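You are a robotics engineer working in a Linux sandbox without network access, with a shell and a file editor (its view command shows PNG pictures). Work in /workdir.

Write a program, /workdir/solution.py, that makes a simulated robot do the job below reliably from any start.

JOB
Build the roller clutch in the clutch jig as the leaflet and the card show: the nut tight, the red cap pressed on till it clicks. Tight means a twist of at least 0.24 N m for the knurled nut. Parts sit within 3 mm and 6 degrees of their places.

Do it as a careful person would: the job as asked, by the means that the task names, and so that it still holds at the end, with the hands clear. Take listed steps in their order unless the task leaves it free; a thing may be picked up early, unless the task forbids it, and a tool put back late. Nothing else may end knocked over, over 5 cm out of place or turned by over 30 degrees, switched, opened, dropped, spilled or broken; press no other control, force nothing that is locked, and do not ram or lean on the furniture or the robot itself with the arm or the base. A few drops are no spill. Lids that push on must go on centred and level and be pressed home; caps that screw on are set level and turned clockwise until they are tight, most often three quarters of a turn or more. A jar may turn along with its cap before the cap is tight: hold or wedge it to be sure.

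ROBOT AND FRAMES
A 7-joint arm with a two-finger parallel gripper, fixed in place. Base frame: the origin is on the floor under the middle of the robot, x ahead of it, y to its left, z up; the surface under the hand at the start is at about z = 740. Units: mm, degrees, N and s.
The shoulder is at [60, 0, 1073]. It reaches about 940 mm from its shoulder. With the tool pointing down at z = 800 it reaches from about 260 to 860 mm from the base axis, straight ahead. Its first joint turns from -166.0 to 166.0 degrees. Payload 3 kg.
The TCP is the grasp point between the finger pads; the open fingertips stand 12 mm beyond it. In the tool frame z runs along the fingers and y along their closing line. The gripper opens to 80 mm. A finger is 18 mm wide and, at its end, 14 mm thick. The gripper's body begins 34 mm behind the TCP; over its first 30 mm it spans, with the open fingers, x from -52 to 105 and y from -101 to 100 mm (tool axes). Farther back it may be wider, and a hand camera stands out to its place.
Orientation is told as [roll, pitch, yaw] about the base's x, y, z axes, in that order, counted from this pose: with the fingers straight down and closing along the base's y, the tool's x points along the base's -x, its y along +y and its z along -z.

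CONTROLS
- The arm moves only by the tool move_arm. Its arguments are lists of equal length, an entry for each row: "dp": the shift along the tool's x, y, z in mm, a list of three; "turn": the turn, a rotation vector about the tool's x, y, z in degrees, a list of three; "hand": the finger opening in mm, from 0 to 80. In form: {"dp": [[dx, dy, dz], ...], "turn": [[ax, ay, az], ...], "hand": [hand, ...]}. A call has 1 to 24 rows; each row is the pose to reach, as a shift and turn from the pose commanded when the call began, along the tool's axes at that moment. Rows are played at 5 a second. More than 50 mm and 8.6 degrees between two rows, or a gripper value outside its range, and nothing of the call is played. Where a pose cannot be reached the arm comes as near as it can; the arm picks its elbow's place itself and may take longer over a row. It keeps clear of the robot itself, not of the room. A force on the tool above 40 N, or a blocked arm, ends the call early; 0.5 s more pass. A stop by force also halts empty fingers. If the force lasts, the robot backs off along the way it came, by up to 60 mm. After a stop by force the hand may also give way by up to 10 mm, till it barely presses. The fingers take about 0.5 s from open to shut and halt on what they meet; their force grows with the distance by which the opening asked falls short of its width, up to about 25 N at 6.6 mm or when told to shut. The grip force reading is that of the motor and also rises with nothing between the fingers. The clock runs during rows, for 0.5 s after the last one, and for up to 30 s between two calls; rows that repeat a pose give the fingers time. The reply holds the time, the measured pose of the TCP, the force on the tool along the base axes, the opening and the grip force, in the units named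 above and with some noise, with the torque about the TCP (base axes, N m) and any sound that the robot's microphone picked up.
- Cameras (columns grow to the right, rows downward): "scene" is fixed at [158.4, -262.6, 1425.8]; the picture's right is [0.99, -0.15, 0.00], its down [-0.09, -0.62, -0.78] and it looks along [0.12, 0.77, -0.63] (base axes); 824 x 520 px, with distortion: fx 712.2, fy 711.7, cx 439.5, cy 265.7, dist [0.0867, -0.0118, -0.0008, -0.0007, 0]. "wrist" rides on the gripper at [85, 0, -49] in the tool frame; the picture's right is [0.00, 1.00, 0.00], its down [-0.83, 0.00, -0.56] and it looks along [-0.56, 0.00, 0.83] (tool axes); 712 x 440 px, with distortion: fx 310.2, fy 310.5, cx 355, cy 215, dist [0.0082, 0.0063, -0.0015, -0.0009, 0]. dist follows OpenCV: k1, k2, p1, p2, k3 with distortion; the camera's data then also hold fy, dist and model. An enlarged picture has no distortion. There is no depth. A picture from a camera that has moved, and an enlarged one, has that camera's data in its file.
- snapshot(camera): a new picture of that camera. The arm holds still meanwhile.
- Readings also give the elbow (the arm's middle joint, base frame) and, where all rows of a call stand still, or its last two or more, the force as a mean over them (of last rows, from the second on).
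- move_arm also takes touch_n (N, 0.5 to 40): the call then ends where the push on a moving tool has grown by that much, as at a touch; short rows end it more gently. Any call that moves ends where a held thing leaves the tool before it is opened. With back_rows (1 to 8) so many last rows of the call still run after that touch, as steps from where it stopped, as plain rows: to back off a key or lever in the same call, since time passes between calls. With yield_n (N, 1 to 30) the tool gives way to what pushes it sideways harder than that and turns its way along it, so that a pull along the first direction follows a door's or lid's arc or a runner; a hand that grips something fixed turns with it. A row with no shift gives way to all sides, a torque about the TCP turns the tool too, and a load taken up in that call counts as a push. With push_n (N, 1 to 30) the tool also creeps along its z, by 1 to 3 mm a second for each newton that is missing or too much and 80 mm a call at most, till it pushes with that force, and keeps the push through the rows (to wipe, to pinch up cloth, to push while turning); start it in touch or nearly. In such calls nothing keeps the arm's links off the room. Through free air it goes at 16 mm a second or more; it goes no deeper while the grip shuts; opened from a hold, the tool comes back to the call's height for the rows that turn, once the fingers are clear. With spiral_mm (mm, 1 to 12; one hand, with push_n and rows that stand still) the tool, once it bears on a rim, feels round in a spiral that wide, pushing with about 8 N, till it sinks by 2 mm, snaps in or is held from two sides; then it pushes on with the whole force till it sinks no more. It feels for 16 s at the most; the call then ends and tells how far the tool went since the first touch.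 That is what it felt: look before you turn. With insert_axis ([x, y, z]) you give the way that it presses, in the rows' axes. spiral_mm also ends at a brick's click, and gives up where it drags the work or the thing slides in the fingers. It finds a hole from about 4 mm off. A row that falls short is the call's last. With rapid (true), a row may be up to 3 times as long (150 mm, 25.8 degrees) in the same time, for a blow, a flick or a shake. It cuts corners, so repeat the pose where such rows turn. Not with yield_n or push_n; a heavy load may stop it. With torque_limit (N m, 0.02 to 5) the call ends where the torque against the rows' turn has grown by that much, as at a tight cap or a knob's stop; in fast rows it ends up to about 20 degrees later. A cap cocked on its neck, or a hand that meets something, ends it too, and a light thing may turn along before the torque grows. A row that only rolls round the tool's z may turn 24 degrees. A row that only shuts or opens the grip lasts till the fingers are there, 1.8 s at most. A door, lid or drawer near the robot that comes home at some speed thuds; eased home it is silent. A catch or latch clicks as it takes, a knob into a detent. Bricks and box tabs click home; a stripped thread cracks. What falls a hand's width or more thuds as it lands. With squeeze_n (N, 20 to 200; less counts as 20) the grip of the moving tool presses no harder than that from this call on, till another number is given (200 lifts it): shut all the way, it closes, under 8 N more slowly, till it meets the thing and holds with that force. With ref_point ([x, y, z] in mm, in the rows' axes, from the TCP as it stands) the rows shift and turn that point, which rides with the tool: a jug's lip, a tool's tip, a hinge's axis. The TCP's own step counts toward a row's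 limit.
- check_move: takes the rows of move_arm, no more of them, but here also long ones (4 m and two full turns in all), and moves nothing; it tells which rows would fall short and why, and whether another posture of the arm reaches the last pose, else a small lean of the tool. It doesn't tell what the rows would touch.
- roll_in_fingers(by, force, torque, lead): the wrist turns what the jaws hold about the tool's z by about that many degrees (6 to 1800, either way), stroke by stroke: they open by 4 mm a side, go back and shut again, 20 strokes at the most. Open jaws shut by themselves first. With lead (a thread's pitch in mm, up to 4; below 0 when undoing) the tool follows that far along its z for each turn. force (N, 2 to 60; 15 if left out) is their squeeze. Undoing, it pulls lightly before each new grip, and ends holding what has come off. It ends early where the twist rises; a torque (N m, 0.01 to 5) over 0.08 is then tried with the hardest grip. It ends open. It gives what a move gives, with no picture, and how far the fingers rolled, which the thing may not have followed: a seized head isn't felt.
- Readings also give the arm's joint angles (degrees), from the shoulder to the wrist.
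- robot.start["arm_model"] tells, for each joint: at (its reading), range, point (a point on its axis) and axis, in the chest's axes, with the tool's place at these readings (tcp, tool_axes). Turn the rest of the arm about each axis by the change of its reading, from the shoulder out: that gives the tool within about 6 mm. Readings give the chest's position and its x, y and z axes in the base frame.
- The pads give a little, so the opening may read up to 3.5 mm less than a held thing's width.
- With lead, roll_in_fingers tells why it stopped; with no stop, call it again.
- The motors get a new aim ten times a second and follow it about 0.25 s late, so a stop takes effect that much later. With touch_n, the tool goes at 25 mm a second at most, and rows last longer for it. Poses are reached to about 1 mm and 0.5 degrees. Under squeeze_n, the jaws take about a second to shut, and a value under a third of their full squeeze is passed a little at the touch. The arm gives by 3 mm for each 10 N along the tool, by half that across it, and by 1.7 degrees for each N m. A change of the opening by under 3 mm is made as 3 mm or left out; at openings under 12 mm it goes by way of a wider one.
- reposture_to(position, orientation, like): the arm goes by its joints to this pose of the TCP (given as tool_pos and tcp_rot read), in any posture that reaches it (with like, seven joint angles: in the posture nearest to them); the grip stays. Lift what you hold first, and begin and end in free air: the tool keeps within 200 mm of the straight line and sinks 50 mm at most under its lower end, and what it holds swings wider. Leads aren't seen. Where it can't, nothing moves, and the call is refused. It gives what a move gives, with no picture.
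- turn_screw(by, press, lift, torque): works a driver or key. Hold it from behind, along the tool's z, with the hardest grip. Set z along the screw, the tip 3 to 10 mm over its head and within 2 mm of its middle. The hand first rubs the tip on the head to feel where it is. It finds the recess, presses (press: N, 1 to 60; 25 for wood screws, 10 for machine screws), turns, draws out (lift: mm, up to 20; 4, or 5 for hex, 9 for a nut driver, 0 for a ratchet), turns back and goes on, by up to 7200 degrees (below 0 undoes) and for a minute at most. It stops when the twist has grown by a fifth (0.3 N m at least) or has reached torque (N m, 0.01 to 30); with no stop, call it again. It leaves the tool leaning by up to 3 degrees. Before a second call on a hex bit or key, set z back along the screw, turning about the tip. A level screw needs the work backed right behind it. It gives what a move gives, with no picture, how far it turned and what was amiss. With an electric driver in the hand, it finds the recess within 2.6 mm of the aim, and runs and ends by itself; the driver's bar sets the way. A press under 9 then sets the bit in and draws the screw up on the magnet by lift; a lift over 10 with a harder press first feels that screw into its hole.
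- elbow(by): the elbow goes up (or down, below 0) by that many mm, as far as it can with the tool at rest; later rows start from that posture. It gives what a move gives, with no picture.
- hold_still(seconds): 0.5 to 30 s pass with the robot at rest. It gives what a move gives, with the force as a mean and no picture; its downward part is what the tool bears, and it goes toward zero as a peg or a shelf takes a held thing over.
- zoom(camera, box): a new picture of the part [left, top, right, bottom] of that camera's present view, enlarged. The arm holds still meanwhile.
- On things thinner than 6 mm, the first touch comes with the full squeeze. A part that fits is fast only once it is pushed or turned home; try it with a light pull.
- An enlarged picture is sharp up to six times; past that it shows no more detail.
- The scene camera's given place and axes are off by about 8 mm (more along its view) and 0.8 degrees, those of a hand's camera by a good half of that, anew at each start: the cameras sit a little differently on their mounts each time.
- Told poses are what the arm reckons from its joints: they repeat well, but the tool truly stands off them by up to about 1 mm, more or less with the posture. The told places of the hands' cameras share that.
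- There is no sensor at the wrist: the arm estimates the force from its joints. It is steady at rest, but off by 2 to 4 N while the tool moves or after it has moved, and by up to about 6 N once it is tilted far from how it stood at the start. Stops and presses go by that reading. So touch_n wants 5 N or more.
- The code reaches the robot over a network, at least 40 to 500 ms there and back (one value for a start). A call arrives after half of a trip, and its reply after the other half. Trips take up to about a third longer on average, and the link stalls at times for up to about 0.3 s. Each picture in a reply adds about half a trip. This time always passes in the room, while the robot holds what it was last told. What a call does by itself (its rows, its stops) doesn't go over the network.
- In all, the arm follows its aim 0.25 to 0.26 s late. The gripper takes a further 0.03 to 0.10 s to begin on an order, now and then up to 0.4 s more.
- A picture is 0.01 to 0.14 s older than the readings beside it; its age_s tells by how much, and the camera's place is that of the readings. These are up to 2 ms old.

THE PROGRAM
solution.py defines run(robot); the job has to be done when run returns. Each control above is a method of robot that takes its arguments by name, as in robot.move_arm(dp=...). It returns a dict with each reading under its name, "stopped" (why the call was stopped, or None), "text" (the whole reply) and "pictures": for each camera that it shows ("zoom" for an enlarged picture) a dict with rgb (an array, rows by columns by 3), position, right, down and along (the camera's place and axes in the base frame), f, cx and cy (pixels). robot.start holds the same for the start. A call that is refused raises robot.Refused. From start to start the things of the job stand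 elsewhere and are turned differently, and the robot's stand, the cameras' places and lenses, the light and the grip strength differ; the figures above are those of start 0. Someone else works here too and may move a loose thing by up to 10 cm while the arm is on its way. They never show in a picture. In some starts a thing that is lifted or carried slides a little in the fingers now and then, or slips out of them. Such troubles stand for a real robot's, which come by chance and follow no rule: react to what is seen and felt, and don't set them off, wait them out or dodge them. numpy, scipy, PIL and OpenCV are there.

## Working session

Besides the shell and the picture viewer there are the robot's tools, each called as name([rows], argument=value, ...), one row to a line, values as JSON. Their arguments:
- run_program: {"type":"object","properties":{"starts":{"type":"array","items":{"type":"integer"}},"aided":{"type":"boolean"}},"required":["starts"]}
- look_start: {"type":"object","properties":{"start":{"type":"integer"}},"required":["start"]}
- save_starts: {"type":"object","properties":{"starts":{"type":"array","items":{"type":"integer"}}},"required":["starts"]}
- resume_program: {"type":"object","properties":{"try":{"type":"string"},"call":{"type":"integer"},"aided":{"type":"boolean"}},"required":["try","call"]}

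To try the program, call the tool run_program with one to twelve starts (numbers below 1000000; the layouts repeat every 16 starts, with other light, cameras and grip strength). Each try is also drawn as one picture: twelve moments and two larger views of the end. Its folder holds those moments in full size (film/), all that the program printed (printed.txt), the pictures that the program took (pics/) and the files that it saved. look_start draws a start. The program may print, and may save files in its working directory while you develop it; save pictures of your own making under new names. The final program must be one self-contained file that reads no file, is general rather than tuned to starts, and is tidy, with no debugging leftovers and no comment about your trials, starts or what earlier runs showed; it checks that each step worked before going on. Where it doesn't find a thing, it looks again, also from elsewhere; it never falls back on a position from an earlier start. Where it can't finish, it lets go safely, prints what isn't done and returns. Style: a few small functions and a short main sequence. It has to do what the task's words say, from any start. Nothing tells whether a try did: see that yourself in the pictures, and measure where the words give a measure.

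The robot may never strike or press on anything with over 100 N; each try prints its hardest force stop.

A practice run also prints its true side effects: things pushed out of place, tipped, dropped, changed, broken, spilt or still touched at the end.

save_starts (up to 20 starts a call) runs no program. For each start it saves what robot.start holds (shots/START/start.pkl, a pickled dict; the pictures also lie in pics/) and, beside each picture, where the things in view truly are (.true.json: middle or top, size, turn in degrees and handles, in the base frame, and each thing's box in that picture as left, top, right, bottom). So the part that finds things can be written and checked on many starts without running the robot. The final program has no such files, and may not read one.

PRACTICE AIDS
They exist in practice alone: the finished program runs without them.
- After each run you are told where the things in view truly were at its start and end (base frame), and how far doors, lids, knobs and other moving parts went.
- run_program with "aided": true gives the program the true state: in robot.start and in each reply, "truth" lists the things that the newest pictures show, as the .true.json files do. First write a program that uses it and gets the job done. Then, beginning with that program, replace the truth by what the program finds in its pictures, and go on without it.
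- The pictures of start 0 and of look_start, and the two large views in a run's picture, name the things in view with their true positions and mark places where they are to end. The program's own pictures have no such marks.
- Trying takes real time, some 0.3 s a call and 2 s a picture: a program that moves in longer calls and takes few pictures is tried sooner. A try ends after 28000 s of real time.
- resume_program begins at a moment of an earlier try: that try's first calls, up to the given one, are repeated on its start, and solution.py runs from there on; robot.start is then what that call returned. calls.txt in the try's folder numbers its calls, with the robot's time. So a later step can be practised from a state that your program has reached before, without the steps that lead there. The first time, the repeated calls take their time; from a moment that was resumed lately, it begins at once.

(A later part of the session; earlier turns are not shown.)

```bash
cd /workdir/dev; cat p3_arm.py p4_bench.py p5_find_calib.py
```

```text
# ---------------------------------------------------------------- the arm

def way(start, target):
    """The shift and the rotation vector that lead from one pose to another, along the first's axes."""
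    step = np.linalg.inv(start) @ target
    return np.r_[step[:3, 3], Rotation.from_matrix(step[:3, :3]).as_rotvec(degrees=True)]


def twist_of(frame):
    """The tool's heading from the arm's plane, counted within the range of the last joint."""
    return wrapped(yaw_of(frame) - bearing(frame[:3, 3]) - 45) + 45


def swing(start, end, count=8):
    """Poses on the straight line between two, turning the way that the last joint allows."""
    turn = twist_of(end) - twist_of(start) + wrapped(bearing(end[:3, 3]) - bearing(start[:3, 3]))
    lean = way(start, pose(yaw=-turn) @ end)[3:]
    path = [pose(yaw=turn * k) @ nudged(start, np.r_[0, 0, 0, lean * k]) for k in np.linspace(0, 1, count + 1)]
    for frame, position in zip(path, np.linspace(start[:3, 3], end[:3, 3], count + 1)):
        frame[:3, 3] = position
    return path[1:]


class Arm:
    """The robot, moved by absolute poses, with the latest readings and its hand camera.

    frame is the measured pose of the tool. aim is the commanded one, from which rows count; the
    tool lands within a millimetre of it, so each landing in free air refines what is known of it.
    """

    def __init__(self, robot):
        self.robot, self.mount = robot, np.zeros(6)
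        self.take(robot.start)
        self.aim, self.landings, self.hand = self.frame, 1, min(80.0, self.opening)
        self.lens = robot.start["pictures"]["wrist"]
        self.camera = np.linalg.inv(self.frame) @ self.picture(self.lens).told

    def take(self, reply):
        self.reply = reply
        self.frame = tool_pose(reply["tool_pos"], *reply["tcp_rot"][::-1])
        self.opening, self.force = reply["opening"], np.array(reply["wrist_force"])
        return reply["stopped"]

    def call(self, control, **arguments):
        """A control that picks its own way."""
        stopped = self.take(getattr(self.robot, control)(**arguments))
        self.aim, self.landings = self.frame, 0
        return stopped

    def move(self, *targets, hand=None, step=45.0, rest=0, **options):
        """Goes through the poses in rows of at most step mm. Returns why it stopped, or None."""
        self.hand = self.hand if hand is None else float(np.clip(hand, 0, 80))
        path = [self.aim]
        for target in targets:
            start, change = path[-1], way(path[-1], target)
            count = int(max(np.linalg.norm(change[:3]) / step, np.linalg.norm(change[3:]) / 8)) + 1
            path += [nudged(start, change * (k + 1) / count) for k in range(count)]
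        path += [path[-1]] * rest
        for first in range(0, len(path) - 1, 20):
            stopped = self.play(path[first:first + 21], options)
            if stopped:
                return stopped
        return None

    def play(self, path, options):
        rows = np.array([way(path[0], frame) for frame in path[1:]])
        stopped = self.take(self.robot.move_arm(dp=rows[:, :3].tolist(), turn=rows[:, 3:].tolist(),
                                                hand=[self.hand] * len(rows), **options))
        self.aim = path[-1]
        if stopped:
            line = [nudged(a, way(a, b) * k) for a, b in zip(path, path[1:]) for k in np.linspace(0, 1, 12)]
            self.aim = min(line, key=lambda frame: np.linalg.norm(way(frame, self.frame)))
        error = way(self.aim, self.frame)
        if np.linalg.norm(error[:3]) > 1.5 or np.linalg.norm(error[3:]) > 1:
            self.aim, self.landings = self.frame, 1
        elif not options and np.linalg.norm(rows[-1]) > 3:
            self.landings = min(self.landings + 1, 12)
            self.aim = nudged(self.aim, error / self.landings)
        return stopped

    def hop(self, goal, **options):
        """Goes up, across and down to the goal."""
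        start, end = raised(self.aim, goal[2, 3]), raised(goal, self.aim[2, 3])
        return self.move(start, *swing(start, end), goal, rest=1, **options)

    def reaches(self, goal):
        path = swing(raised(self.aim, goal[2, 3]), raised(goal, self.aim[2, 3])) + [goal]
        rows = np.array([way(self.aim, frame) for frame in path])
        return "would fall short" not in self.robot.check_move(
            dp=rows[:, :3].tolist(), turn=rows[:, 3:].tolist(), hand=[self.hand] * len(rows))

    def grip(self, opening, **options):
        return self.move(hand=opening, rest=2, **options)

    def picture(self, shot):
        return Picture(shot, self.mount, Fingers(self.frame, self.opening))

    def snapshot(self):
        return self.picture(self.robot.snapshot(camera="wrist")["pictures"]["wrist"])

    def enlarged(self, box):
        return self.picture(self.robot.zoom(camera="wrist", box=[int(v) for v in box])["pictures"]["zoom"])

    def close_up(self, point, radius):
        """An enlarged picture of what lies within radius of the point."""
        view = self.picture(self.lens)
        view.told = self.frame @ self.camera
        view.remount(self.mount)
        half = view.size / 2 * np.clip(2 * radius * view.scale(point) / view.size[1], 1 / 6, 0.95)
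        middle = np.clip(view.project(point), half, view.size - half)
        return self.enlarged([*(middle - half), *(middle + half)])

# ---------------------------------------------------------------- the bench seen from above

class Plan:
    """A square grid laid on the bench around a point."""
    CELL, COUNT = 2.0, 700

    def __init__(self, middle):
        self.corner = middle - np.array([1, 1, 0]) * self.CELL * self.COUNT / 2
        self.points = self.point(np.moveaxis(np.mgrid[:self.COUNT, :self.COUNT], 0, -1))

    def point(self, cell):
        return self.corner + self.CELL * np.concatenate([cell, 0 * cell[..., :1]], -1)

    def cell(self, points):
        return (points[..., :2] - self.corner[:2]) / self.CELL

    def read(self, grid, points):
        i, j = np.moveaxis(np.clip(self.cell(points).round().astype(int), 0, self.COUNT - 1), -1, 0)
        return grid[i, j]

    def hull(self, points):
        mask = np.zeros((self.COUNT, self.COUNT), np.uint8)
        corners = cv2.convexHull(self.cell(points)[:, ::-1].round().astype(np.int32))
        return cv2.fillConvexPoly(mask, corners, 1) > 0

    def depth(self, mask):
        """For each cell of the mask, its distance from the mask's border."""
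        return ndimage.distance_transform_edt(mask) * self.CELL

    def bare(self, picture):
        """Where the picture shows the bench's own colour, be it in light or in shade."""
        logs = np.log(sample(picture.smooth, picture.project(self.points)) + 3)
        tint, shown = logs[..., [0, 2]] - logs[..., [1]], picture.shows(self.points)
        green = shown & (tint[..., 0] < np.percentile(tint[shown][:, 0], 30)) & (logs[..., 1] > 3.5)
        bare = np.linalg.norm((tint - np.median(tint[green], 0)) * (1, 0.8), axis=-1) < 0.115
        return bare & shown & (logs[..., 1] > np.median(logs[green][:, 1]) - 1.1)

    def hidden(self, picture, parts, margin=4.0):
        """The cells that these parts hide from the camera."""
        mask = np.zeros((self.COUNT, self.COUNT), bool)
        for part in parts:
            rays = carried(part.frame, part.kind.edges[:, :3]) - picture.eye
            ground = picture.eye + rays * (self.corner[2] - picture.eye[2]) / rays[:, 2:]
            mask |= self.hull(np.vstack([ground, carried(part.frame, part.kind.edges[:, :3])]))
        return self.depth(~mask) <= margin if parts else mask

    def clearance(self, free):
        """For each cell, its distance from the ground that taller things may stand on (below 0 on it).

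        That is all ground not seen to be free, but for thin strips and what lies toward the robot.
        """
        seen = self.points[self.depth(free) > 20]
        free = free | (self.hull(np.vstack([seen, SHOULDER + rings((250, 0))[:, :3]])) & ~self.hull(seen))
        blocked = self.depth(self.depth(~free) <= 22) <= 22
        return self.depth(~blocked) - self.depth(blocked)

    def spots(self, picture, bare, known):
        """Middle and inner radius of each patch on the bench that no known part accounts for."""
        bare = bare | self.hidden(picture, known)
        labels, _ = ndimage.label(bare)
        bare &= np.bincount(labels.ravel())[labels] * self.CELL ** 2 > 80 ** 2
        depth = ndimage.gaussian_filter(self.depth(~bare), 0.7)
        peaks = np.argwhere((depth == ndimage.maximum_filter(depth, 7)) & (depth > 3.3) & (depth < 75))
        found = []
        for cell in sorted(peaks, key=lambda cell: -depth[tuple(cell)]):
            point, radius = self.point(cell), depth[tuple(cell)]
            around = point + rings((1.45 * radius + 8, 0))[:, :3]
            if self.read(bare, around).mean() > 0.5 and all(np.linalg.norm(point - p) > r + 2 for p, r in found):
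                found.append((point, radius))
        return found


# ---------------------------------------------------------------- finding the jig

def facing(point, distance, yaw, pitch=0.0):
    """The tool's pose with the point this far ahead of the TCP."""
    return tool_pose(point, yaw, pitch) @ pose((0, 0, -distance))


def overhead(heading, reach):
    """A pose over everything on the bench, from which the hand camera looks nearly straight down."""
    place = carried(pose(SHOULDER, heading), (np.clip(reach, 440, 660), 0, CEILING - SHOULDER[2]))
    return tool_pose(place, heading, 24)


def calibrate(arm, jig):
    """Finds the true mount of the hand camera from several views of the jig. Returns the jig."""
    ahead, views = bearing(jig.point()), []
    for turn, pitch, distance, aside in ((0, 0, 220, 100), (0, 25, 130, 0), (-90, 0, 90, 0),
                                         (90, 0, 90, 0), (0, 0, 90, 0)):
        arm.hop(facing(jig.point(1), distance, ahead + turn, pitch) @ pose((0, aside, 0)))
        picture = arm.close_up(jig.point(), 80)
        seen = measure(picture, jig, (14, 14, 0, 0, 0, 4))
        seen = measure(picture, seen, (5, 5, 8, 0, 0, 0), slack=(5, 5, 8, 1, 1, 2))
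        if seen.score > 0.4:
            views.append((picture, seen))
    if len(views) < 4:
        return None
    system = np.vstack([np.c_[np.eye(3), -picture.frame[:3, :3]] for picture, _ in views] + [0.2 * np.eye(6)[3:]])
    places = np.concatenate([seen.frame[:3, 3] for _, seen in views] + [np.zeros(3)])
    place, shift = np.split(np.linalg.lstsq(system, places, rcond=None)[0], 2)
    start, mount = pose(place, yaw_of(views[-1][1].frame)), arm.mount + np.r_[shift, 0, 0, 0]
    edges = [visible_edges(picture, seen) for picture, seen in views]

    def scene(x):
        for picture, _ in views:
            picture.remount(mount + x[6:])
        return [(picture, nudged(start, x), e) for (picture, _), e in zip(views, edges)]

    x = refine(scene, np.array([5, 5, 5, 0, 0, 2, 5, 5, 5, 1, 1, 1]), (8, 6, 4, 3, 2, 2))
    scene(x)
    jig = Part(JIG, nudged(start, x))
    if np.median([match(picture, jig) for picture, _ in views]) < 0.45:
        return None
    arm.mount = mount + x[6:]
    return jig


def find_jig(arm):
    ahead = bearing(arm.frame[:3, 3])
    for reach, turn in itertools.product((560, 660, 460), (0, -35, 35, -70, 70)):
        arm.hop(overhead(np.clip(ahead + turn, -150, 150), reach), hand=80)
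        picture, plan = arm.snapshot(), Plan(arm.frame[:3, 3] * (1, 1, 0) + UP * TABLE)
        for point, radius in plan.spots(picture, plan.bare(picture), []):
            if radius > 45:
                seen = measure(arm.close_up(point, 105), Part(JIG, pose(point)), (18, 18, 0, 0, 0, 45))
                if seen.score > 0.4 and (jig := calibrate(arm, seen)):
                    return jig
                if seen.score > 0.4:
                    break
    raise Unfinished("the jig was not found")
```

```bash
cd /workdir/dev; cat p6_bench.py p7_job.py
```

```text
# ---------------------------------------------------------------- room for the hand

def patch(xs, ys, z):
    """Points at most 7 mm apart on a rectangle across the tool's z."""
    return np.array(list(itertools.product(*[np.linspace(a, b, int(abs(b - a) / 7) + 2) for a, b in (xs, ys)], [z])))


def hand_points(opening):
    """The underside of the hand: fingers, body, connector, camera and wrist."""
    fingers = [patch((-9, 9), (side * opening / 2, side * (opening / 2 + thickness)), z)
               for side in (1, -1) for z, thickness in ((FINGERTIP, 14), (-4, 14), (-18, 24))]
    return np.vstack([*fingers, patch((-21, 21), (-101, 101), -34), patch((-52, -28), (-17, 17), -38),
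                      patch((72, 112), (-15, 15), -34), patch((-30, 30), (-86, -86), -130),
                      rings((55, -100), (55, -200), (60, -300))[::8, :3]])


def strain(frame):
    """A cost for a pose near the ends of the arm's reach or of its last joint."""
    wrist, twist = carried(frame, (0, 0, -210)) - SHOULDER, twist_of(frame)
    out = np.hypot(*wrist[:2])
    return (max(0, np.hypot(out - 88, wrist[2]) - 675) + 0.2 * max(0, 320 - out)
            + 3 * max(0, abs(twist - 45) - 140) + 0.02 * abs(twist))


class Bench:
    """What is known of the bench: the jig, the parts built in, the loose ones and the free ground."""

    def __init__(self, arm, jig):
        self.arm, self.stack, self.loose = arm, [jig], []
        self.table, self.plan = jig.frame[2, 3], Plan(jig.frame[:3, 3])
        self.free = np.zeros((Plan.COUNT, Plan.COUNT), bool)
        self.elbow_room = None

    def others(self, part=None):
        return [other for other in self.stack + self.loose if other is not part]

    def built(self, kind):
        return [part for part in self.stack if part.kind.name == kind.name]

    def missing(self, kind):
        return (sum(k.name == kind.name for k in SEQUENCE)
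                > sum(part.kind.name == kind.name for part in self.others()))

    def survey(self):
        middle = self.stack[0].point()
        reach = np.linalg.norm((middle - SHOULDER)[:2])
        for turn, farther in ((0, -110), (-26, -30), (0, 110), (26, -30)):
            self.scan(overhead(bearing(middle) + turn, reach + farther))

    def scan(self, viewpoint):
        """Looks down on the bench, drops the parts that have gone and identifies new ones."""
        self.arm.hop(viewpoint, hand=80)
        picture = self.arm.snapshot()
        bare = self.plan.bare(picture)
        self.loose = [part for part in self.loose if bare[self.plan.hidden(picture, [part], 0)].mean() < 0.7]
        for point, radius in sorted(self.plan.spots(picture, bare, self.others()),
                                    key=lambda spot: np.linalg.norm(spot[0] - self.stack[0].point())):
            known = self.plan.read(self.plan.hidden(picture, self.others()), point)
            if not known and any(map(self.missing, KINDS)):
                self.identify(point, radius)
        self.free |= bare | self.plan.hidden(picture, self.others(), 8)
        self.elbow_room = self.plan.clearance(self.free)

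    def identify(self, point, radius):
        kinds = [kind for kind in KINDS if 0.6 * kind.radius - 2 < radius < 1.3 * kind.radius + 5]
        if not kinds:
            return
        picture = self.arm.close_up(point, max(kind.extent for kind in kinds) + 18)
        slant = (picture.eye - point) * (1, 1, 0) / (picture.eye - point)[2]
        best = max((measure(picture, Part(kind, pose(point + 0.6 * min(kind.height, 20) * slant)),
                            (10, 10, 0, 0, 0, 45 * kind.square), self.others()) for kind in kinds),
                   key=lambda part: part.score)
        if best.score > 0.45 and all(other.distance(best.point()) > 0 for other in self.others()):
            self.loose.append(best)

    def find(self, kind, near=None):
        """A loose part of this kind. If none is known, it looks again: first near, then all over."""
        views = [] if near is None else [overhead(bearing(near), np.linalg.norm((near - SHOULDER)[:2]))]
        views += [overhead(bearing(self.stack[0].point()) + turn, reach)
                  for reach in (560, 440, 660) for turn in (0, -22, -44, 22, 44)]
        for viewpoint in views:
            found = [part for part in self.loose if part.kind.name == kind.name]
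            if found:
                return max(found, key=lambda part: part.score)
            self.scan(viewpoint)
        raise Unfinished(f"the {kind.name} was not found")

    def room(self, frames, points, without=None):
        """For each pose, how far its points keep from the parts, from the foot of whatever else
        stands on the bench, and from the faces of such things if they lean back like the leaflet."""
        points = np.array([carried(frame, points) for frame in frames])
        height, corners = points[..., 2] - self.table, (points.min((0, 1)), points.max((0, 1)))
        gap = np.full(height.shape, 50.0)
        for part in self.others(without):
            if np.linalg.norm(np.clip(part.point(), *corners) - part.point()) < part.kind.extent + 20:
                gap = np.minimum(gap, part.distance(points))
        wall = np.maximum(self.plan.read(self.elbow_room, points), height - STAND)
        return gap.min(1), wall.min(1), (wall + 0.4 * height).min(1)

    def easiest(self, frames, costs, points, without=None):
        """The index of the reachable pose that leaves the hand most room, with its cost counted in."""
        gap, wall, face = self.room(frames, points, without)
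        costs = (costs + np.array([strain(frame) for frame in frames]) + np.maximum(10 - gap, 0)
                 + 15 * np.maximum(4 - gap, 0) + 0.2 * np.maximum(25 - wall, 0) + 2 * np.maximum(12 - face, 0))
        for index in np.argsort(costs)[:40]:
            if gap[index] > 0 and self.arm.reaches(frames[index]):
                return index
        raise Unfinished("a place is out of reach")

    def travel(self, goal, load=np.zeros((0, 3)), hand=None):
        """Goes to the goal by the lowest way on which the hand and its load keep clear."""
        points = np.vstack([hand_points(self.arm.hand if hand is None else hand), load])
        for height in [*np.arange(max(self.arm.aim[2, 3], goal[2, 3]), CEILING, 15), CEILING]:
            start, end = raised(self.arm.aim, height), raised(goal, height)
            for turn_first in (None, True, False):
                middle = swing(start, end, 2)[0]
                if turn_first is not None:
                    middle[:3, :3] = (end if turn_first else start)[:3, :3]
                path = [start, *swing(start, middle, 12), *swing(middle, end, 12)]
                gap, wall, _ = self.room(path, points)
                clear = gap.min() > 15 and wall.min() > min(20, wall[0], wall[-1]) - 4
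                if clear or height >= CEILING:
                    return self.arm.move(*path[::3], goal, hand=hand, rest=1)


# ---------------------------------------------------------------- picking a part

def best_hold(bench, part):
    """The tool's pose in the part's own frame for the grip that leaves the hand most room."""
    kind, holds, costs = part.kind, [], []
    for yaw, lean, side in itertools.product(range(0, 360, 90 if kind.square else 15), LEANS,
                                             (1, -1) if kind.aside else (1,)):
        height = kind.tips + 3 + 9 * abs(np.sin(np.radians(lean)))
        holds.append(tool_pose(UP * height, yaw, lean) @ pose((0, side * kind.aside, 3 - FINGERTIP)))
        costs.append(0.4 * abs(lean) + 2 * (lean != 0))
    return holds[bench.easiest([part.frame @ hold for hold in holds], costs, hand_points(kind.width + 12), part)]


def sight(bench, part, span):
    """Measures a loose part anew. Returns the picture, or None if the part is not there."""
    picture = bench.arm.close_up(part.point(), part.kind.extent + span)
    seen = max((measure(picture, replace(part, kind=kind), (span, span, 0, 0, 0, span * kind.square),
                        bench.others(part)) for kind in KINDS if kind.name == part.kind.name),
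               key=lambda part: part.score)
    if seen.score < 0.4:
        return None
    part.kind, part.frame = seen.kind, seen.frame
    return picture


def take(bench, part):
    """Grips a loose part. Returns it with its pose in the tool's frame, or None if it is not there."""
    arm, kind, hold = bench.arm, part.kind, best_hold(bench, part)
    bench.travel(shifted(part.frame @ hold, UP * 75), hand=80)
    pictures = [sight(bench, part, 8)]
    if pictures[-1]:
        arm.move(shifted(part.frame @ hold, UP * 18), hand=kind.width + 12, rest=1)
        pictures.append(sight(bench, part, 3))
    if not pictures[-1]:
        return None
    part.frame = fitted(pictures, [part], (2, 2, 0.5, 0, 0, 2 * kind.square), bench.others(part))[0].frame
    if arm.move(part.frame @ hold, step=6, touch_n=8):
        return None
    arm.grip(0)
    if not kind.width - 4 < arm.opening < kind.width + 2:
        arm.grip(kind.width + 12)
        return None
    held = np.linalg.inv(hold) @ pose(yaw=yaw_of(hold))
    held[[0, 2], 3] = (np.linalg.inv(arm.frame) @ part.frame)[[0, 2], 3]
    return Part(part.kind, held)


def pick(bench, kind):
    near = None
    for _ in range(8):
        part = bench.find(kind, near)
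        held, near = take(bench, part), part.point()
        bench.loose.remove(part)
        if held:
            return held
    raise Unfinished(f"the {kind.name} could not be picked up")


# ---------------------------------------------------------------- building a part in

def place_of(bench, kind):
    """Where the next part of this kind belongs."""
    host = bench.stack[0] if kind is SHAFT else bench.built(STARS[0] if kind in BAYS else SHAFT)[0]
    frame = host.frame @ pose((0, 0, kind.seat - host.kind.seat))
    if kind in BAYS:
        x, y = BAYS[kind]
        return frame @ pose(yaw=90 * len(bench.built(kind))) @ pose((x, host.kind.hand * y, 0))
    return frame


def review(bench, picture, hiding=()):
    """Shifts the jig and all in it to where this picture shows them."""
    for part, seen in zip(bench.stack, fitted([picture], bench.stack, (1, 1, 1, 0, 0, 0.2), [*bench.loose, *hiding])):
        part.frame = seen.frame


def best_release(bench, held):
    """The held part's turn in its place, and how high over that the fingers have to let go."""
    place, points = place_of(bench, held.kind), hand_points(held.kind.width + 6)
    turns, drops, frames = range(0, 360, 90 if held.kind.square else 15), [], []
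    for turn in turns:
        frame = place @ pose(yaw=turn) @ np.linalg.inv(held.frame)
        gaps = bench.room([shifted(frame, UP * drop) for drop in range(20)], points)[0]
        drops.append(np.argmax(np.append(gaps > 0.6, True)))
        frames.append(shifted(frame, UP * (drops[-1] + 10)))
    best = bench.easiest(frames, 5.0 * np.array(drops), points)
    return turns[best], drops[best]


def in_hand(arm, held):
    """The held part as the hand camera shows it now."""
    part = Part(held.kind, arm.frame @ held.frame)
    picture = arm.close_up(part.point(), part.kind.extent + 5)
    seen = measure(picture, part, (4, 0, 5, 0, 6, 0), slack=(2, 0.3, 2, 0.5, 3, 0))
    return replace(seen, frame=np.linalg.inv(arm.frame) @ seen.frame)


def lower(arm, goal):
    """Goes down by touch, feeling round for the way in if need be. Returns whether it got there."""
    if arm.move(goal, step=5, touch_n=7) and arm.frame[2, 3] > goal[2, 3] + 2.5:
        arm.move(rest=3, push_n=9, spiral_mm=3, insert_axis=(-arm.aim[2, :3]).tolist())
        if arm.frame[2, 3] < goal[2, 3] - 1:
            arm.move(raised(arm.frame, goal[2, 3]), step=5, rest=1)
    return arm.frame[2, 3] < goal[2, 3] + 2.5


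def set_in(bench, held):
    """Carries the held part to its place and lets go there. Returns it as it should then sit."""
    arm, kind = bench.arm, held.kind
    turn, drop = best_release(bench, held)
    top = max(part.point(1)[2] for part in bench.stack if kind not in BAYS or part.kind is not SHAFT)
    entry = top - place_of(bench, kind)[2, 3]

    def tool_at(height):
        return place_of(bench, kind) @ pose(UP * height, turn) @ np.linalg.inv(held.frame)

    bench.travel(tool_at(entry + 14), load=carried(held.frame, kind.edges[::4, :3]))
    for _ in range(3):
        review(bench, arm.close_up(bench.stack[0].point(1), 85), [Part(kind, arm.frame @ held.frame)])
        if in_hand(arm, held).score < 0.3:
            raise Unfinished(f"the {kind.name} slipped")
        arm.move(tool_at(entry + 4), rest=1)
        if lower(arm, tool_at(drop)):
            arm.grip(kind.width + 6)
            arm.move(raised(arm.aim, tool_at(entry + 35)[2, 3]), step=25)
            return Part(kind, place_of(bench, kind) @ pose(yaw=turn))
        arm.move(tool_at(entry + 14), rest=1)
    raise Unfinished(f"the {kind.name} does not go in")


def inspect(bench, new):
    """Measures everything in the jig anew. Returns whether the new part sits in its place."""
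    arm = bench.arm
    arm.grip(80)
    picture = arm.close_up(bench.stack[0].point(1.5), 68)
    review(bench, picture, [new])
    bench.stack.append(new)
    for part in bench.stack[:0:-1]:
        span = 2.5 if part is new else 1
        seen = measure(picture, part, (span, span, 0, 0, 0, 4 * (part.kind in STARS)), bench.others(part),
                       slack=(1, 1, 0, 0, 0, 1.0 * part.kind.square))
        if seen.score > 0.35:
            part.frame = seen.frame
        part.score = seen.score
    return new.score > 0.35


def build_in(bench, kind):
    part = set_in(bench, pick(bench, kind))
    if not inspect(bench, part):
        raise Unfinished(f"the {kind.name} does not sit in its place")


# ---------------------------------------------------------------- the nut and the cap

def over_axis(bench, height):
    """The upright tool pose on the shaft's axis with the fingertips this high over the bench."""
    point = carried(bench.built(SHAFT)[0].frame, UP * (height + FINGERTIP - SHAFT.seat))
    return tool_pose(point, bearing(point) + 90)


def tighten_nut(bench):
    arm, nut = bench.arm, bench.built(NUT)[0]
    bench.travel(over_axis(bench, 125), hand=47)
    review(bench, arm.close_up(bench.stack[0].point(1), 85))
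    foot = NUT.seat
    for _ in range(12):
        arm.hop(over_axis(bench, foot + 2), hand=47)
        stopped = arm.call("roll_in_fingers", by=360, force=15, torque=0.3, lead=PITCH)
        foot = max(NUT_HOME, foot - PITCH * arm.reply["fingers rolled"] / 360)
        if stopped:
            break
    firm = 0
    for _ in range(8):
        arm.hop(over_axis(bench, NUT_HOME + 1.5), hand=47)
        arm.grip(0)
        firm += bool(arm.move(*[arm.aim @ pose(yaw=2 * k) for k in range(1, 21)], torque_limit=0.36))
        arm.grip(47)
        if firm == 2:
            break
    else:
        raise Unfinished("the nut is not tight")
    nut.frame = shifted(nut.frame, UP * (NUT_HOME - NUT.seat))
    arm.move(over_axis(bench, 125))


def press_cap(bench):
    arm = bench.arm
    bench.travel(over_axis(bench, 125), hand=0)
    arm.move(over_axis(bench, CAP.seat + CAP.height + 3), rest=1)
    for force in (15, 22, 30):
        arm.move(over_axis(bench, CAP.seat + CAP.height - 12), step=1.5, touch_n=force)
        if arm.reply.get("heard"):
            break
    else:
        raise Unfinished("the cap did not click")
    arm.move(over_axis(bench, 200))


def run(robot):
    arm = Arm(robot)
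    bench = Bench(arm, find_jig(arm))
    bench.survey()
    for kind in SEQUENCE:
        build_in(bench, kind)
        if kind is NUT:
            tighten_nut(bench)
    press_cap(bench)
```

```bash
cd /workdir/dev; cat watch.py harness.py mech.py g.py build.sh
```

```text
"""dev wrapper: runs clutch.run with logging hooks"""
from harness import *
import clutch as C, traceback
from mech import overlay, show
def hook(owner,name,after):
    f=getattr(owner,name)
    def g(*a,**k):
        r=f(*a,**k); after(r,*a,**k); return r
    setattr(owner,name,g)
S={}
def truth_near(p):
    T=[t for t in (S['spy'].truth or []) if t['name']==p.kind.name]
    if not T: return ''
    t=min(T,key=lambda t:np.linalg.norm(np.array(t['centre'])-p.point())); return f" | T {t['centre']} y{t['yaw']} t{t['tilt']} z{t['foot_top_z']}"
def tag(n): return f"o_{S['spy'].n:04d}_{n}"
def keep(r,*a,**k): S['pic']=r
hook(C.Arm,'picture',keep)
def m(r,pic,guess,*a,**k): S['last']=r; log('      measure',show(r))
hook(C,'measure',m)
def ident(r,b,point,radius):
    new=b.loose and b.loose[-1] is not S.get('lastloose')
    if new: S['lastloose']=b.loose[-1]
    log('IDENT',point,round(radius,1),show(b.loose[-1])+truth_near(b.loose[-1]) if new else None)
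hook(C.Bench,'identify',ident)
def survey(r,b):
    S['bench']=b; log('SURVEY',[p.kind.name.split()[-1] for p in b.loose],'missing',[k.name for k in C.KINDS if b.missing(k)])
    im=np.dstack([np.clip(128+b.elbow_room*2,0,255),b.free*120,(b.elbow_room>0)*100]).astype(np.uint8)
    for p in b.others(): cv2.circle(im,tuple(b.plan.cell(p.point())[::-1].astype(int).tolist()),int(p.kind.radius/2),(255,255,255),1)
    cv2.imwrite('o_map.png',im[::-1,::-1])
hook(C.Bench,'survey',survey)
hook(C,'find_jig',lambda r,arm: log('JIG',show(r),arm.mount))
def easiest(r,b,frames,costs,points,without=None):
    f=frames[r]; log('EASIEST',f[:3,3],'twist',round(C.twist_of(f)),'lean',round(np.degrees(np.arcsin(f[2,0]))),'room',np.array(b.room([f],points,without)).ravel(),'strain',round(C.strain(f),1),'cost',round(costs[r],1))
hook(C.Bench,'easiest',easiest)
def sight(r,b,part,span):
    log('SIGHT',r is not None,show(part)+truth_near(part))
    if r is None: overlay(S['pic'],[part],tag('nosight'))
hook(C,'sight',sight)
hook(C,'take',lambda r,b,part: log('TAKE',show(part),'held',r and show(r)))
def inhand(r,arm,held):
    w=C.Part(r.kind,arm.frame@r.frame); log('INHAND',show(r,held.frame)+truth_near(w)); overlay(S['pic'],[w],tag('hand'))
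hook(C,'in_hand',inhand)
def review(r,b,pic,hiding=()):
    log('REVIEW',show(b.stack[0]))
hook(C,'review',review)
hook(C,'best_release',lambda r,b,h: log('RELEASE',r))
hook(C,'lower',lambda r,arm,goal: log('LOWER',r,'off',arm.frame[:3,3]-goal[:3,3]))
def inspect(r,b,new):
    log('INSPECT',r,show(new,b.stack[0].frame)+truth_near(new)); overlay(S['pic'],b.stack[1:],tag('built'))
hook(C,'inspect',inspect)
def run(robot):
    S['spy']=spy=Spy(robot); t=time.time()
    try: C.run(spy)
    except C.Unfinished as e: print('UNFINISHED',e); log('UNFINISHED',e)
    except Exception: log(traceback.format_exc()); print(traceback.format_exc()[-400:])
    log('WALL',round(time.time()-t),{k:round(v) for k,v in spy.wall.items()})
import sys,time,pickle,os,glob,importlib
import numpy as np, cv2
sys.path.insert(0,'/workdir/dev')
KNOWN={'stopped','text','t','tool_pos','tcp_rot','wrist_force','wrist_torque','opening','grasp_force','joint angles','elbow','chest position','chest axes','truth','pictures','arm_model',"joints allow a turn about the tool's z of",'taken'}
LOG=open('log.txt','a',buffering=1)
def log(*a):
    with np.printoptions(precision=2,suppress=True,linewidth=250): print(*a,file=LOG)
class Spy:
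    def __init__(s,robot,n=0):
        s._r=robot; s.start=robot.start; s.Refused=robot.Refused; s.n=n; s.truth=robot.start.get('truth'); s.states={}; s.seen={}; s.last=robot.start; s.wall={}
    def __getattr__(s,name):
        def f(**kw):
            s.n+=1
            t0=time.time(); r=getattr(s._r,name)(**kw); s.wall[name]=s.wall.get(name,0)+time.time()-t0
            if r.get('truth'): s.truth=r['truth']; s.seen.update({t['name']:t for t in r['truth']})
            if 'tool_pos' in r: s.last=r
            s.states[s.n]=dict(tool_pos=s.last['tool_pos'],tcp_rot=s.last['tcp_rot'],opening=s.last['opening'],truth=r.get('truth') if name in('zoom','snapshot') else None)
            o={k:v for k,v in kw.items() if k not in('dp','turn','hand')}
            if 'dp' in kw: o={'n':len(kw['dp']),'d':np.round(kw['dp'][-1],1).tolist(),'h':round(kw['hand'][-1],1),**o}
            if 'tool_pos' in r: log(f"  #{s.n} t{r['t']}",name[:6],o,'->',r['tool_pos'],r['tcp_rot'],'F',r['wrist_force'],'Tz',r['wrist_torque'][2],'op',r['opening'],r['grasp_force'],'j3',r['joint angles'][2],r['stopped'] or '',{k:v for k,v in r.items() if k not in KNOWN} or '')
            else: log(f"  #{s.n}",name,o, '' if name in('zoom','snapshot') else r['text'])
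            return r
        return f
    def dump(s): pickle.dump(s.states,open('states.pkl','wb'))
from harness import *
from clutch import *
import base
def overlay(pic,parts,name):
    im=pic.rgb.copy()
    for p in parts:
        for u in drawn(pic,p.frame,visible_edges(pic,p,[q for q in parts if q is not p]))[0]:
            cv2.circle(im,(int(round(u[0]*8)),int(round(u[1]*8))),8,(255,0,255),-1,cv2.LINE_AA,3)
    cv2.imwrite(name+'.png',im[...,::-1])
def show(p,ref=None):
    f=p.frame if ref is None else np.linalg.inv(ref)@p.frame
    return f"{p.kind.name} {np.round(f[:3,3],2)} ypr {np.round(Rotation.from_matrix(f[:3,:3]).as_euler('xyz',degrees=True)[::-1],2)} s{p.score:.2f}"
class M:
    def __init__(s,robot,ck=None):
        s.spy=Spy(robot); 
        if ck:
            st=pickle.load(open(ck,'rb')); s.spy.n=st['n']; s.spy.start=dict(robot.start,pictures={'wrist':st['lens']},**{k:v for k,v in st['last'].items() if k not in robot.start and k!='pictures'}); s.spy.last=s.spy.start
        s.arm=Arm(s.spy)
        if ck:
            s.arm.mount=st['mount']; s.arm.camera=st['camera']; s.arm.hand=st['hand']; s.jig=Part(JIG,st['jig']); s.built=[Part(K[k],f) for k,f in st['built']]; s.extra=st['extra']; s.spy.truth=st['truth']
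        else: s.built=[]; s.extra={}
    def ck(s,name):
        pickle.dump(dict(n=s.spy.n,lens=s.arm.lens,last=s.spy.last,mount=s.arm.mount,camera=s.arm.camera,hand=s.arm.hand,jig=s.jig.frame,built=[(KEY(p.kind),p.frame) for p in s.built],extra=s.extra,truth=s.spy.truth),open(f'ck_{name}.pkl','wb')); log('CHECKPOINT',name,s.spy.n); print('ck',name,s.spy.n,end='; ')
    def truths(s,kind): return [t for t in s.spy.truth if t['name']==kind.name]
    def tr(s,kind): log('   truth',[(t['centre'],t['yaw'],t['tilt'],t['foot_top_z']) for t in s.truths(kind)])
    def start(s):
        a=s.arm; i=base.which(s.spy); J=base.JIG[i]; s.jig=Part(JIG,pose((*J,740),round(bearing(J)/45)*45 if i not in(1,9,13,5,11) else (0 if i==5 else 45)))
        a.move(facing(s.jig.point(1),220,bearing(J)),rest=1); pic=a.close_up(s.jig.point(),110); s.jig=measure(pic,s.jig,(25,25,0,0,0,0)); log(show(s.jig))
        s.jig=calibrate(a,s.jig); log(show(s.jig),a.mount); s.table=s.jig.frame[2,3]
    def pick(s,kind,yaw=None,offset=0,pitch=0,shut=0):
        a=s.arm; z=s.jig.frame[2,3]
        for _ in range(3):
            t=[t for t in s.truths(kind) if t['foot_top_z'][0]<745][0]
            part=Part(kind,pose((*t['centre'][:2],z),t['yaw']))
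            y=bearing(part.point()) if yaw is None else yaw
            if kind.square: y=y+wrapped(t['yaw']-y,90)
            a.move(shifted(a.aim,UP*max(0,z+125-a.frame[2,3])),facing(part.point(1) if kind is not SHAFT else part.point(.8),80,y,pitch),hand=80,rest=1)
            pic=a.close_up(part.point(),max(kind.radius,kind.height/2)*1.15+6)
            if kind in STARS: part=max((measure(pic,Part(k,part.frame),(4,4,0,0,0,3)) for k in STARS),key=lambda p:p.score)
            else: part=measure(pic,part,(4,4,0,0,0,3*kind.square))
            log('SEEN',show(part),t['centre'],t['yaw']); overlay(pic,[part],f'o_{s.spy.n}_seen')
            if part.score>.3: break
        if kind.square: y=y+wrapped(yaw_of(part.frame)-y,90)
        grip=tool_pose(part.frame[:3,3]+UP*(kind.tips+FINGERTIP),y,pitch)@pose((0,offset,0))
        a.move(shifted(grip,UP*(min(kind.height,45)-kind.tips+8)),hand=kind.width+14,rest=1)
        a.move(grip,step=6,touch_n=8)
        a.grip(shut)
        held=Part(part.kind,part.frame); pic=a.close_up(part.point(),max(kind.radius,kind.height/2)*1.15+4)
        held=measure(pic,held,(2,2,0,0,0,2*kind.square)); log('GRIPPED',show(held),'| tool',show(held,a.frame)); overlay(pic,[held],f'o_{s.spy.n}_grip')
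        s.rel=np.linalg.inv(a.frame)@part.frame; s.rel[1,3]=-offset; log('REL',s.rel[:3,3]); s.kind=part.kind
        a.move(shifted(a.aim,UP*115))
    def inhand(s):
        a=s.arm; kind=s.kind; held=Part(kind,a.frame@s.rel); pic=a.close_up(held.point(),max(kind.radius,kind.height/2)*1.15+4)
        log('  as gripped score',round(match(pic,held),2))
        new=measure(pic,held,(1,1,1,0,0,0),slack=(1,1,1,2,2,kind.square*1.)); log('INHAND',show(new,a.frame)); overlay(pic,[new],f'o_{s.spy.n}_hand'); s.tr(kind)
        return np.linalg.inv(a.frame)@new.frame
    def tool_for(s,target,yaw):
        """tool pose that puts the held part at target, with the tool's yaw near yaw"""
        T=target@np.linalg.inv(s.rel); d=wrapped(yaw-yaw_of(T))
        if s.kind.square: d=90*round(d/90)
        return target@pose(yaw=d)@np.linalg.inv(s.rel)
    def inspect(s,yaw,new=None,radius=55):
        a=s.arm; c=s.jig.frame[:3,3]+UP*55
        a.move(shifted(a.aim,UP*max(0,c[2]+60-a.frame[2,3]))); a.move(facing(c,85,yaw),hand=80,rest=1); pic=a.close_up(c,radius)
        if new is not None: s.built.append(new)
        for i,p in enumerate(s.built):
            o=[s.jig]+[q for q in s.built if q is not p]
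            q=measure(pic,p,(2,2,0,0,0,3*p.kind.square),o); log('BUILT',show(q,s.jig.frame))
            if q.score>.3: s.built[i]=q
        overlay(pic,s.built,f'o_{s.spy.n}_built')
        if new is not None: s.tr(new.kind)
K={k.name+str(k.hand):k for k in [SHAFT,BUSH,DRUM,*STARS,SPRING,ROLLER,COVER,NUT,CAP]}
KEY=lambda k:k.name+str(k.hand)
import sys,cv2,glob,re
sys.path.insert(0,'/workdir/dev')
from base import grid
out,cols,w=sys.argv[1],int(sys.argv[2]),int(sys.argv[3]); fs=sys.argv[4:]
ims=[]
for f in fs:
    im=cv2.imread(f); im=cv2.resize(im,(w,int(w*im.shape[0]/im.shape[1])),interpolation=cv2.INTER_AREA)
    cv2.putText(im,f.split('/')[-1][:-4],(3,14),0,.5,(0,255,255),1,cv2.LINE_AA); ims.append(im)
cv2.imwrite(f'/workdir/pics/{out}.png',grid(ims,cols))
cd /workdir/dev; cat p[0-9]_*.py > clutch.py; python3 -c "import clutch"
```

```bash
cd /workdir/runs; ls; ls 022_start6 | head -30; grep -n -B6 -A8 "left the tool" 022_start6/log.txt | cut -c1-330; grep -h -o "{'heard[^}]*}" */log.txt | sort | uniq -c
```

```text
002_start8
003_start8
004_start8
005_start13
005_start2
005_start6
006_start8
007_start8
008_start8
009_start7
010_start7
011_start7
012_start7
013_start7
014_start7
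015_start7
016_start7
017_start7
018_start16
018_start17
018_start18
018_start19
018_start20
018_start21
018_start22
018_start23
019_start0
020_start1
020_start2
020_start3
020_start4
021_start5
021_start8
022_start1
022_start2
022_start4
022_start6
calls.txt
film
film.png
log.txt
o_0057_hand.png
o_0063_built.png
o_0074_hand.png
o_0080_built.png
o_0093_hand.png
o_0100_built.png
o_0112_hand.png
o_0118_built.png
o_0129_hand.png
o_0135_built.png
o_0146_hand.png
o_0152_built.png
o_0163_hand.png
o_0169_built.png
o_0180_hand.png
o_0186_built.png
o_0197_hand.png
o_0203_built.png
o_0215_hand.png
o_0221_built.png
o_0232_hand.png
o_0238_built.png
o_0250_hand.png
o_0256_built.png
o_0267_hand.png
o_map.png
641-  #262 t452.4 move_a {'n': 3, 'd': [-7.3, -0.0, 16.3], 'h': 48.0, 'touch_n': 8} -> [416.4, 741.0, 760.6] [0.0, 24.0, -149.9] F [-1.5, -0.2, 1.0] Tz 0.09 op 48.1 0.1 j3 25.5  
642-  #263 t453.9 move_a {'n': 2, 'd': [0.0, 0.0, 0.0], 'h': 0.0} -> [416.4, 741.0, 760.6] [0.0, 24.0, -149.9] F [-0.8, -0.8, -0.1] Tz 0.17 op 34.4 43.9 j3 25.5  {'mean force': [-1.07, -0.61, 0.17]}
643-TAKE clutch cover [419.65 742.72 741.09] ypr [-0. -0.  0.] s0.71 held clutch cover [-4.57 -0.   19.32] ypr [180.  24. 180.] s0.00
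644-  #264 check_move {'n': 9, 'd': [-35.4, 176.6, -90.6], 'h': 0.0} every row is in reach
645-EASIEST [444.81 553.37 829.31] twist 5 lean 24 room [ 11.05  63.06 183.23] strain 0.1 cost 0.0
646-RELEASE (15, np.int64(0))
647:  #265 t456.3 move_a {'n': 20, 'd': [-2.4, 125.1, -115.3], 'h': 0.0} -> [417.4, 735.9, 865.3] [-0.1, 24.3, -153.4] F [-1.6, -1.2, 0.1] Tz 0.12 op 0.0 32.6 j3 27.8 stopped in row 4: the held thing left the tool; the commanded pose is now the measured one {'stopped in row 4': 'the held thing left the tool; the commanded pose i
648-  #266 zoom {'camera': 'wrist', 'box': [271, 167, 712, 440]} 
649-REVIEW clutch jig [444.17 550.68 741.01] ypr [-44.75  -0.     0.  ] s0.00
650-  #267 zoom {'camera': 'wrist', 'box': [133, 174, 562, 440]} 
651-      measure clutch cover [422.32 738.38 846.33] ypr [-1.5337e+02  7.5600e+00 -1.1000e-01] s0.04
652-INHAND clutch cover [-1.73  0.02  0.5 ] ypr [-0.    7.26 -0.02] s0.04 | T [422.0, 738.0, 746.0] y130.0 t0 z[740.0, 753.0]
653-UNFINISHED the clutch cover slipped
654-WALL 681 {'move_arm': 412, 'snapshot': 11, 'zoom': 175, 'check_move': 35}
      1 {'heard': 'snap', 'stopped in row 10': "the force on the tool changed by as much as was asked; the commanded pose now lies on the row's line, as far along as the tool got"}
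      1 {'heard': 'snap', 'stopped in row 8': "the force on the tool changed by as much as was asked; the commanded pose now lies on the row's line, as far along as the tool got"}
      2 {'heard': 'snap', 'stopped in row 9': "the force on the tool changed by as much as was asked; the commanded pose now lies on the row's line, as far along as the tool got"}
```

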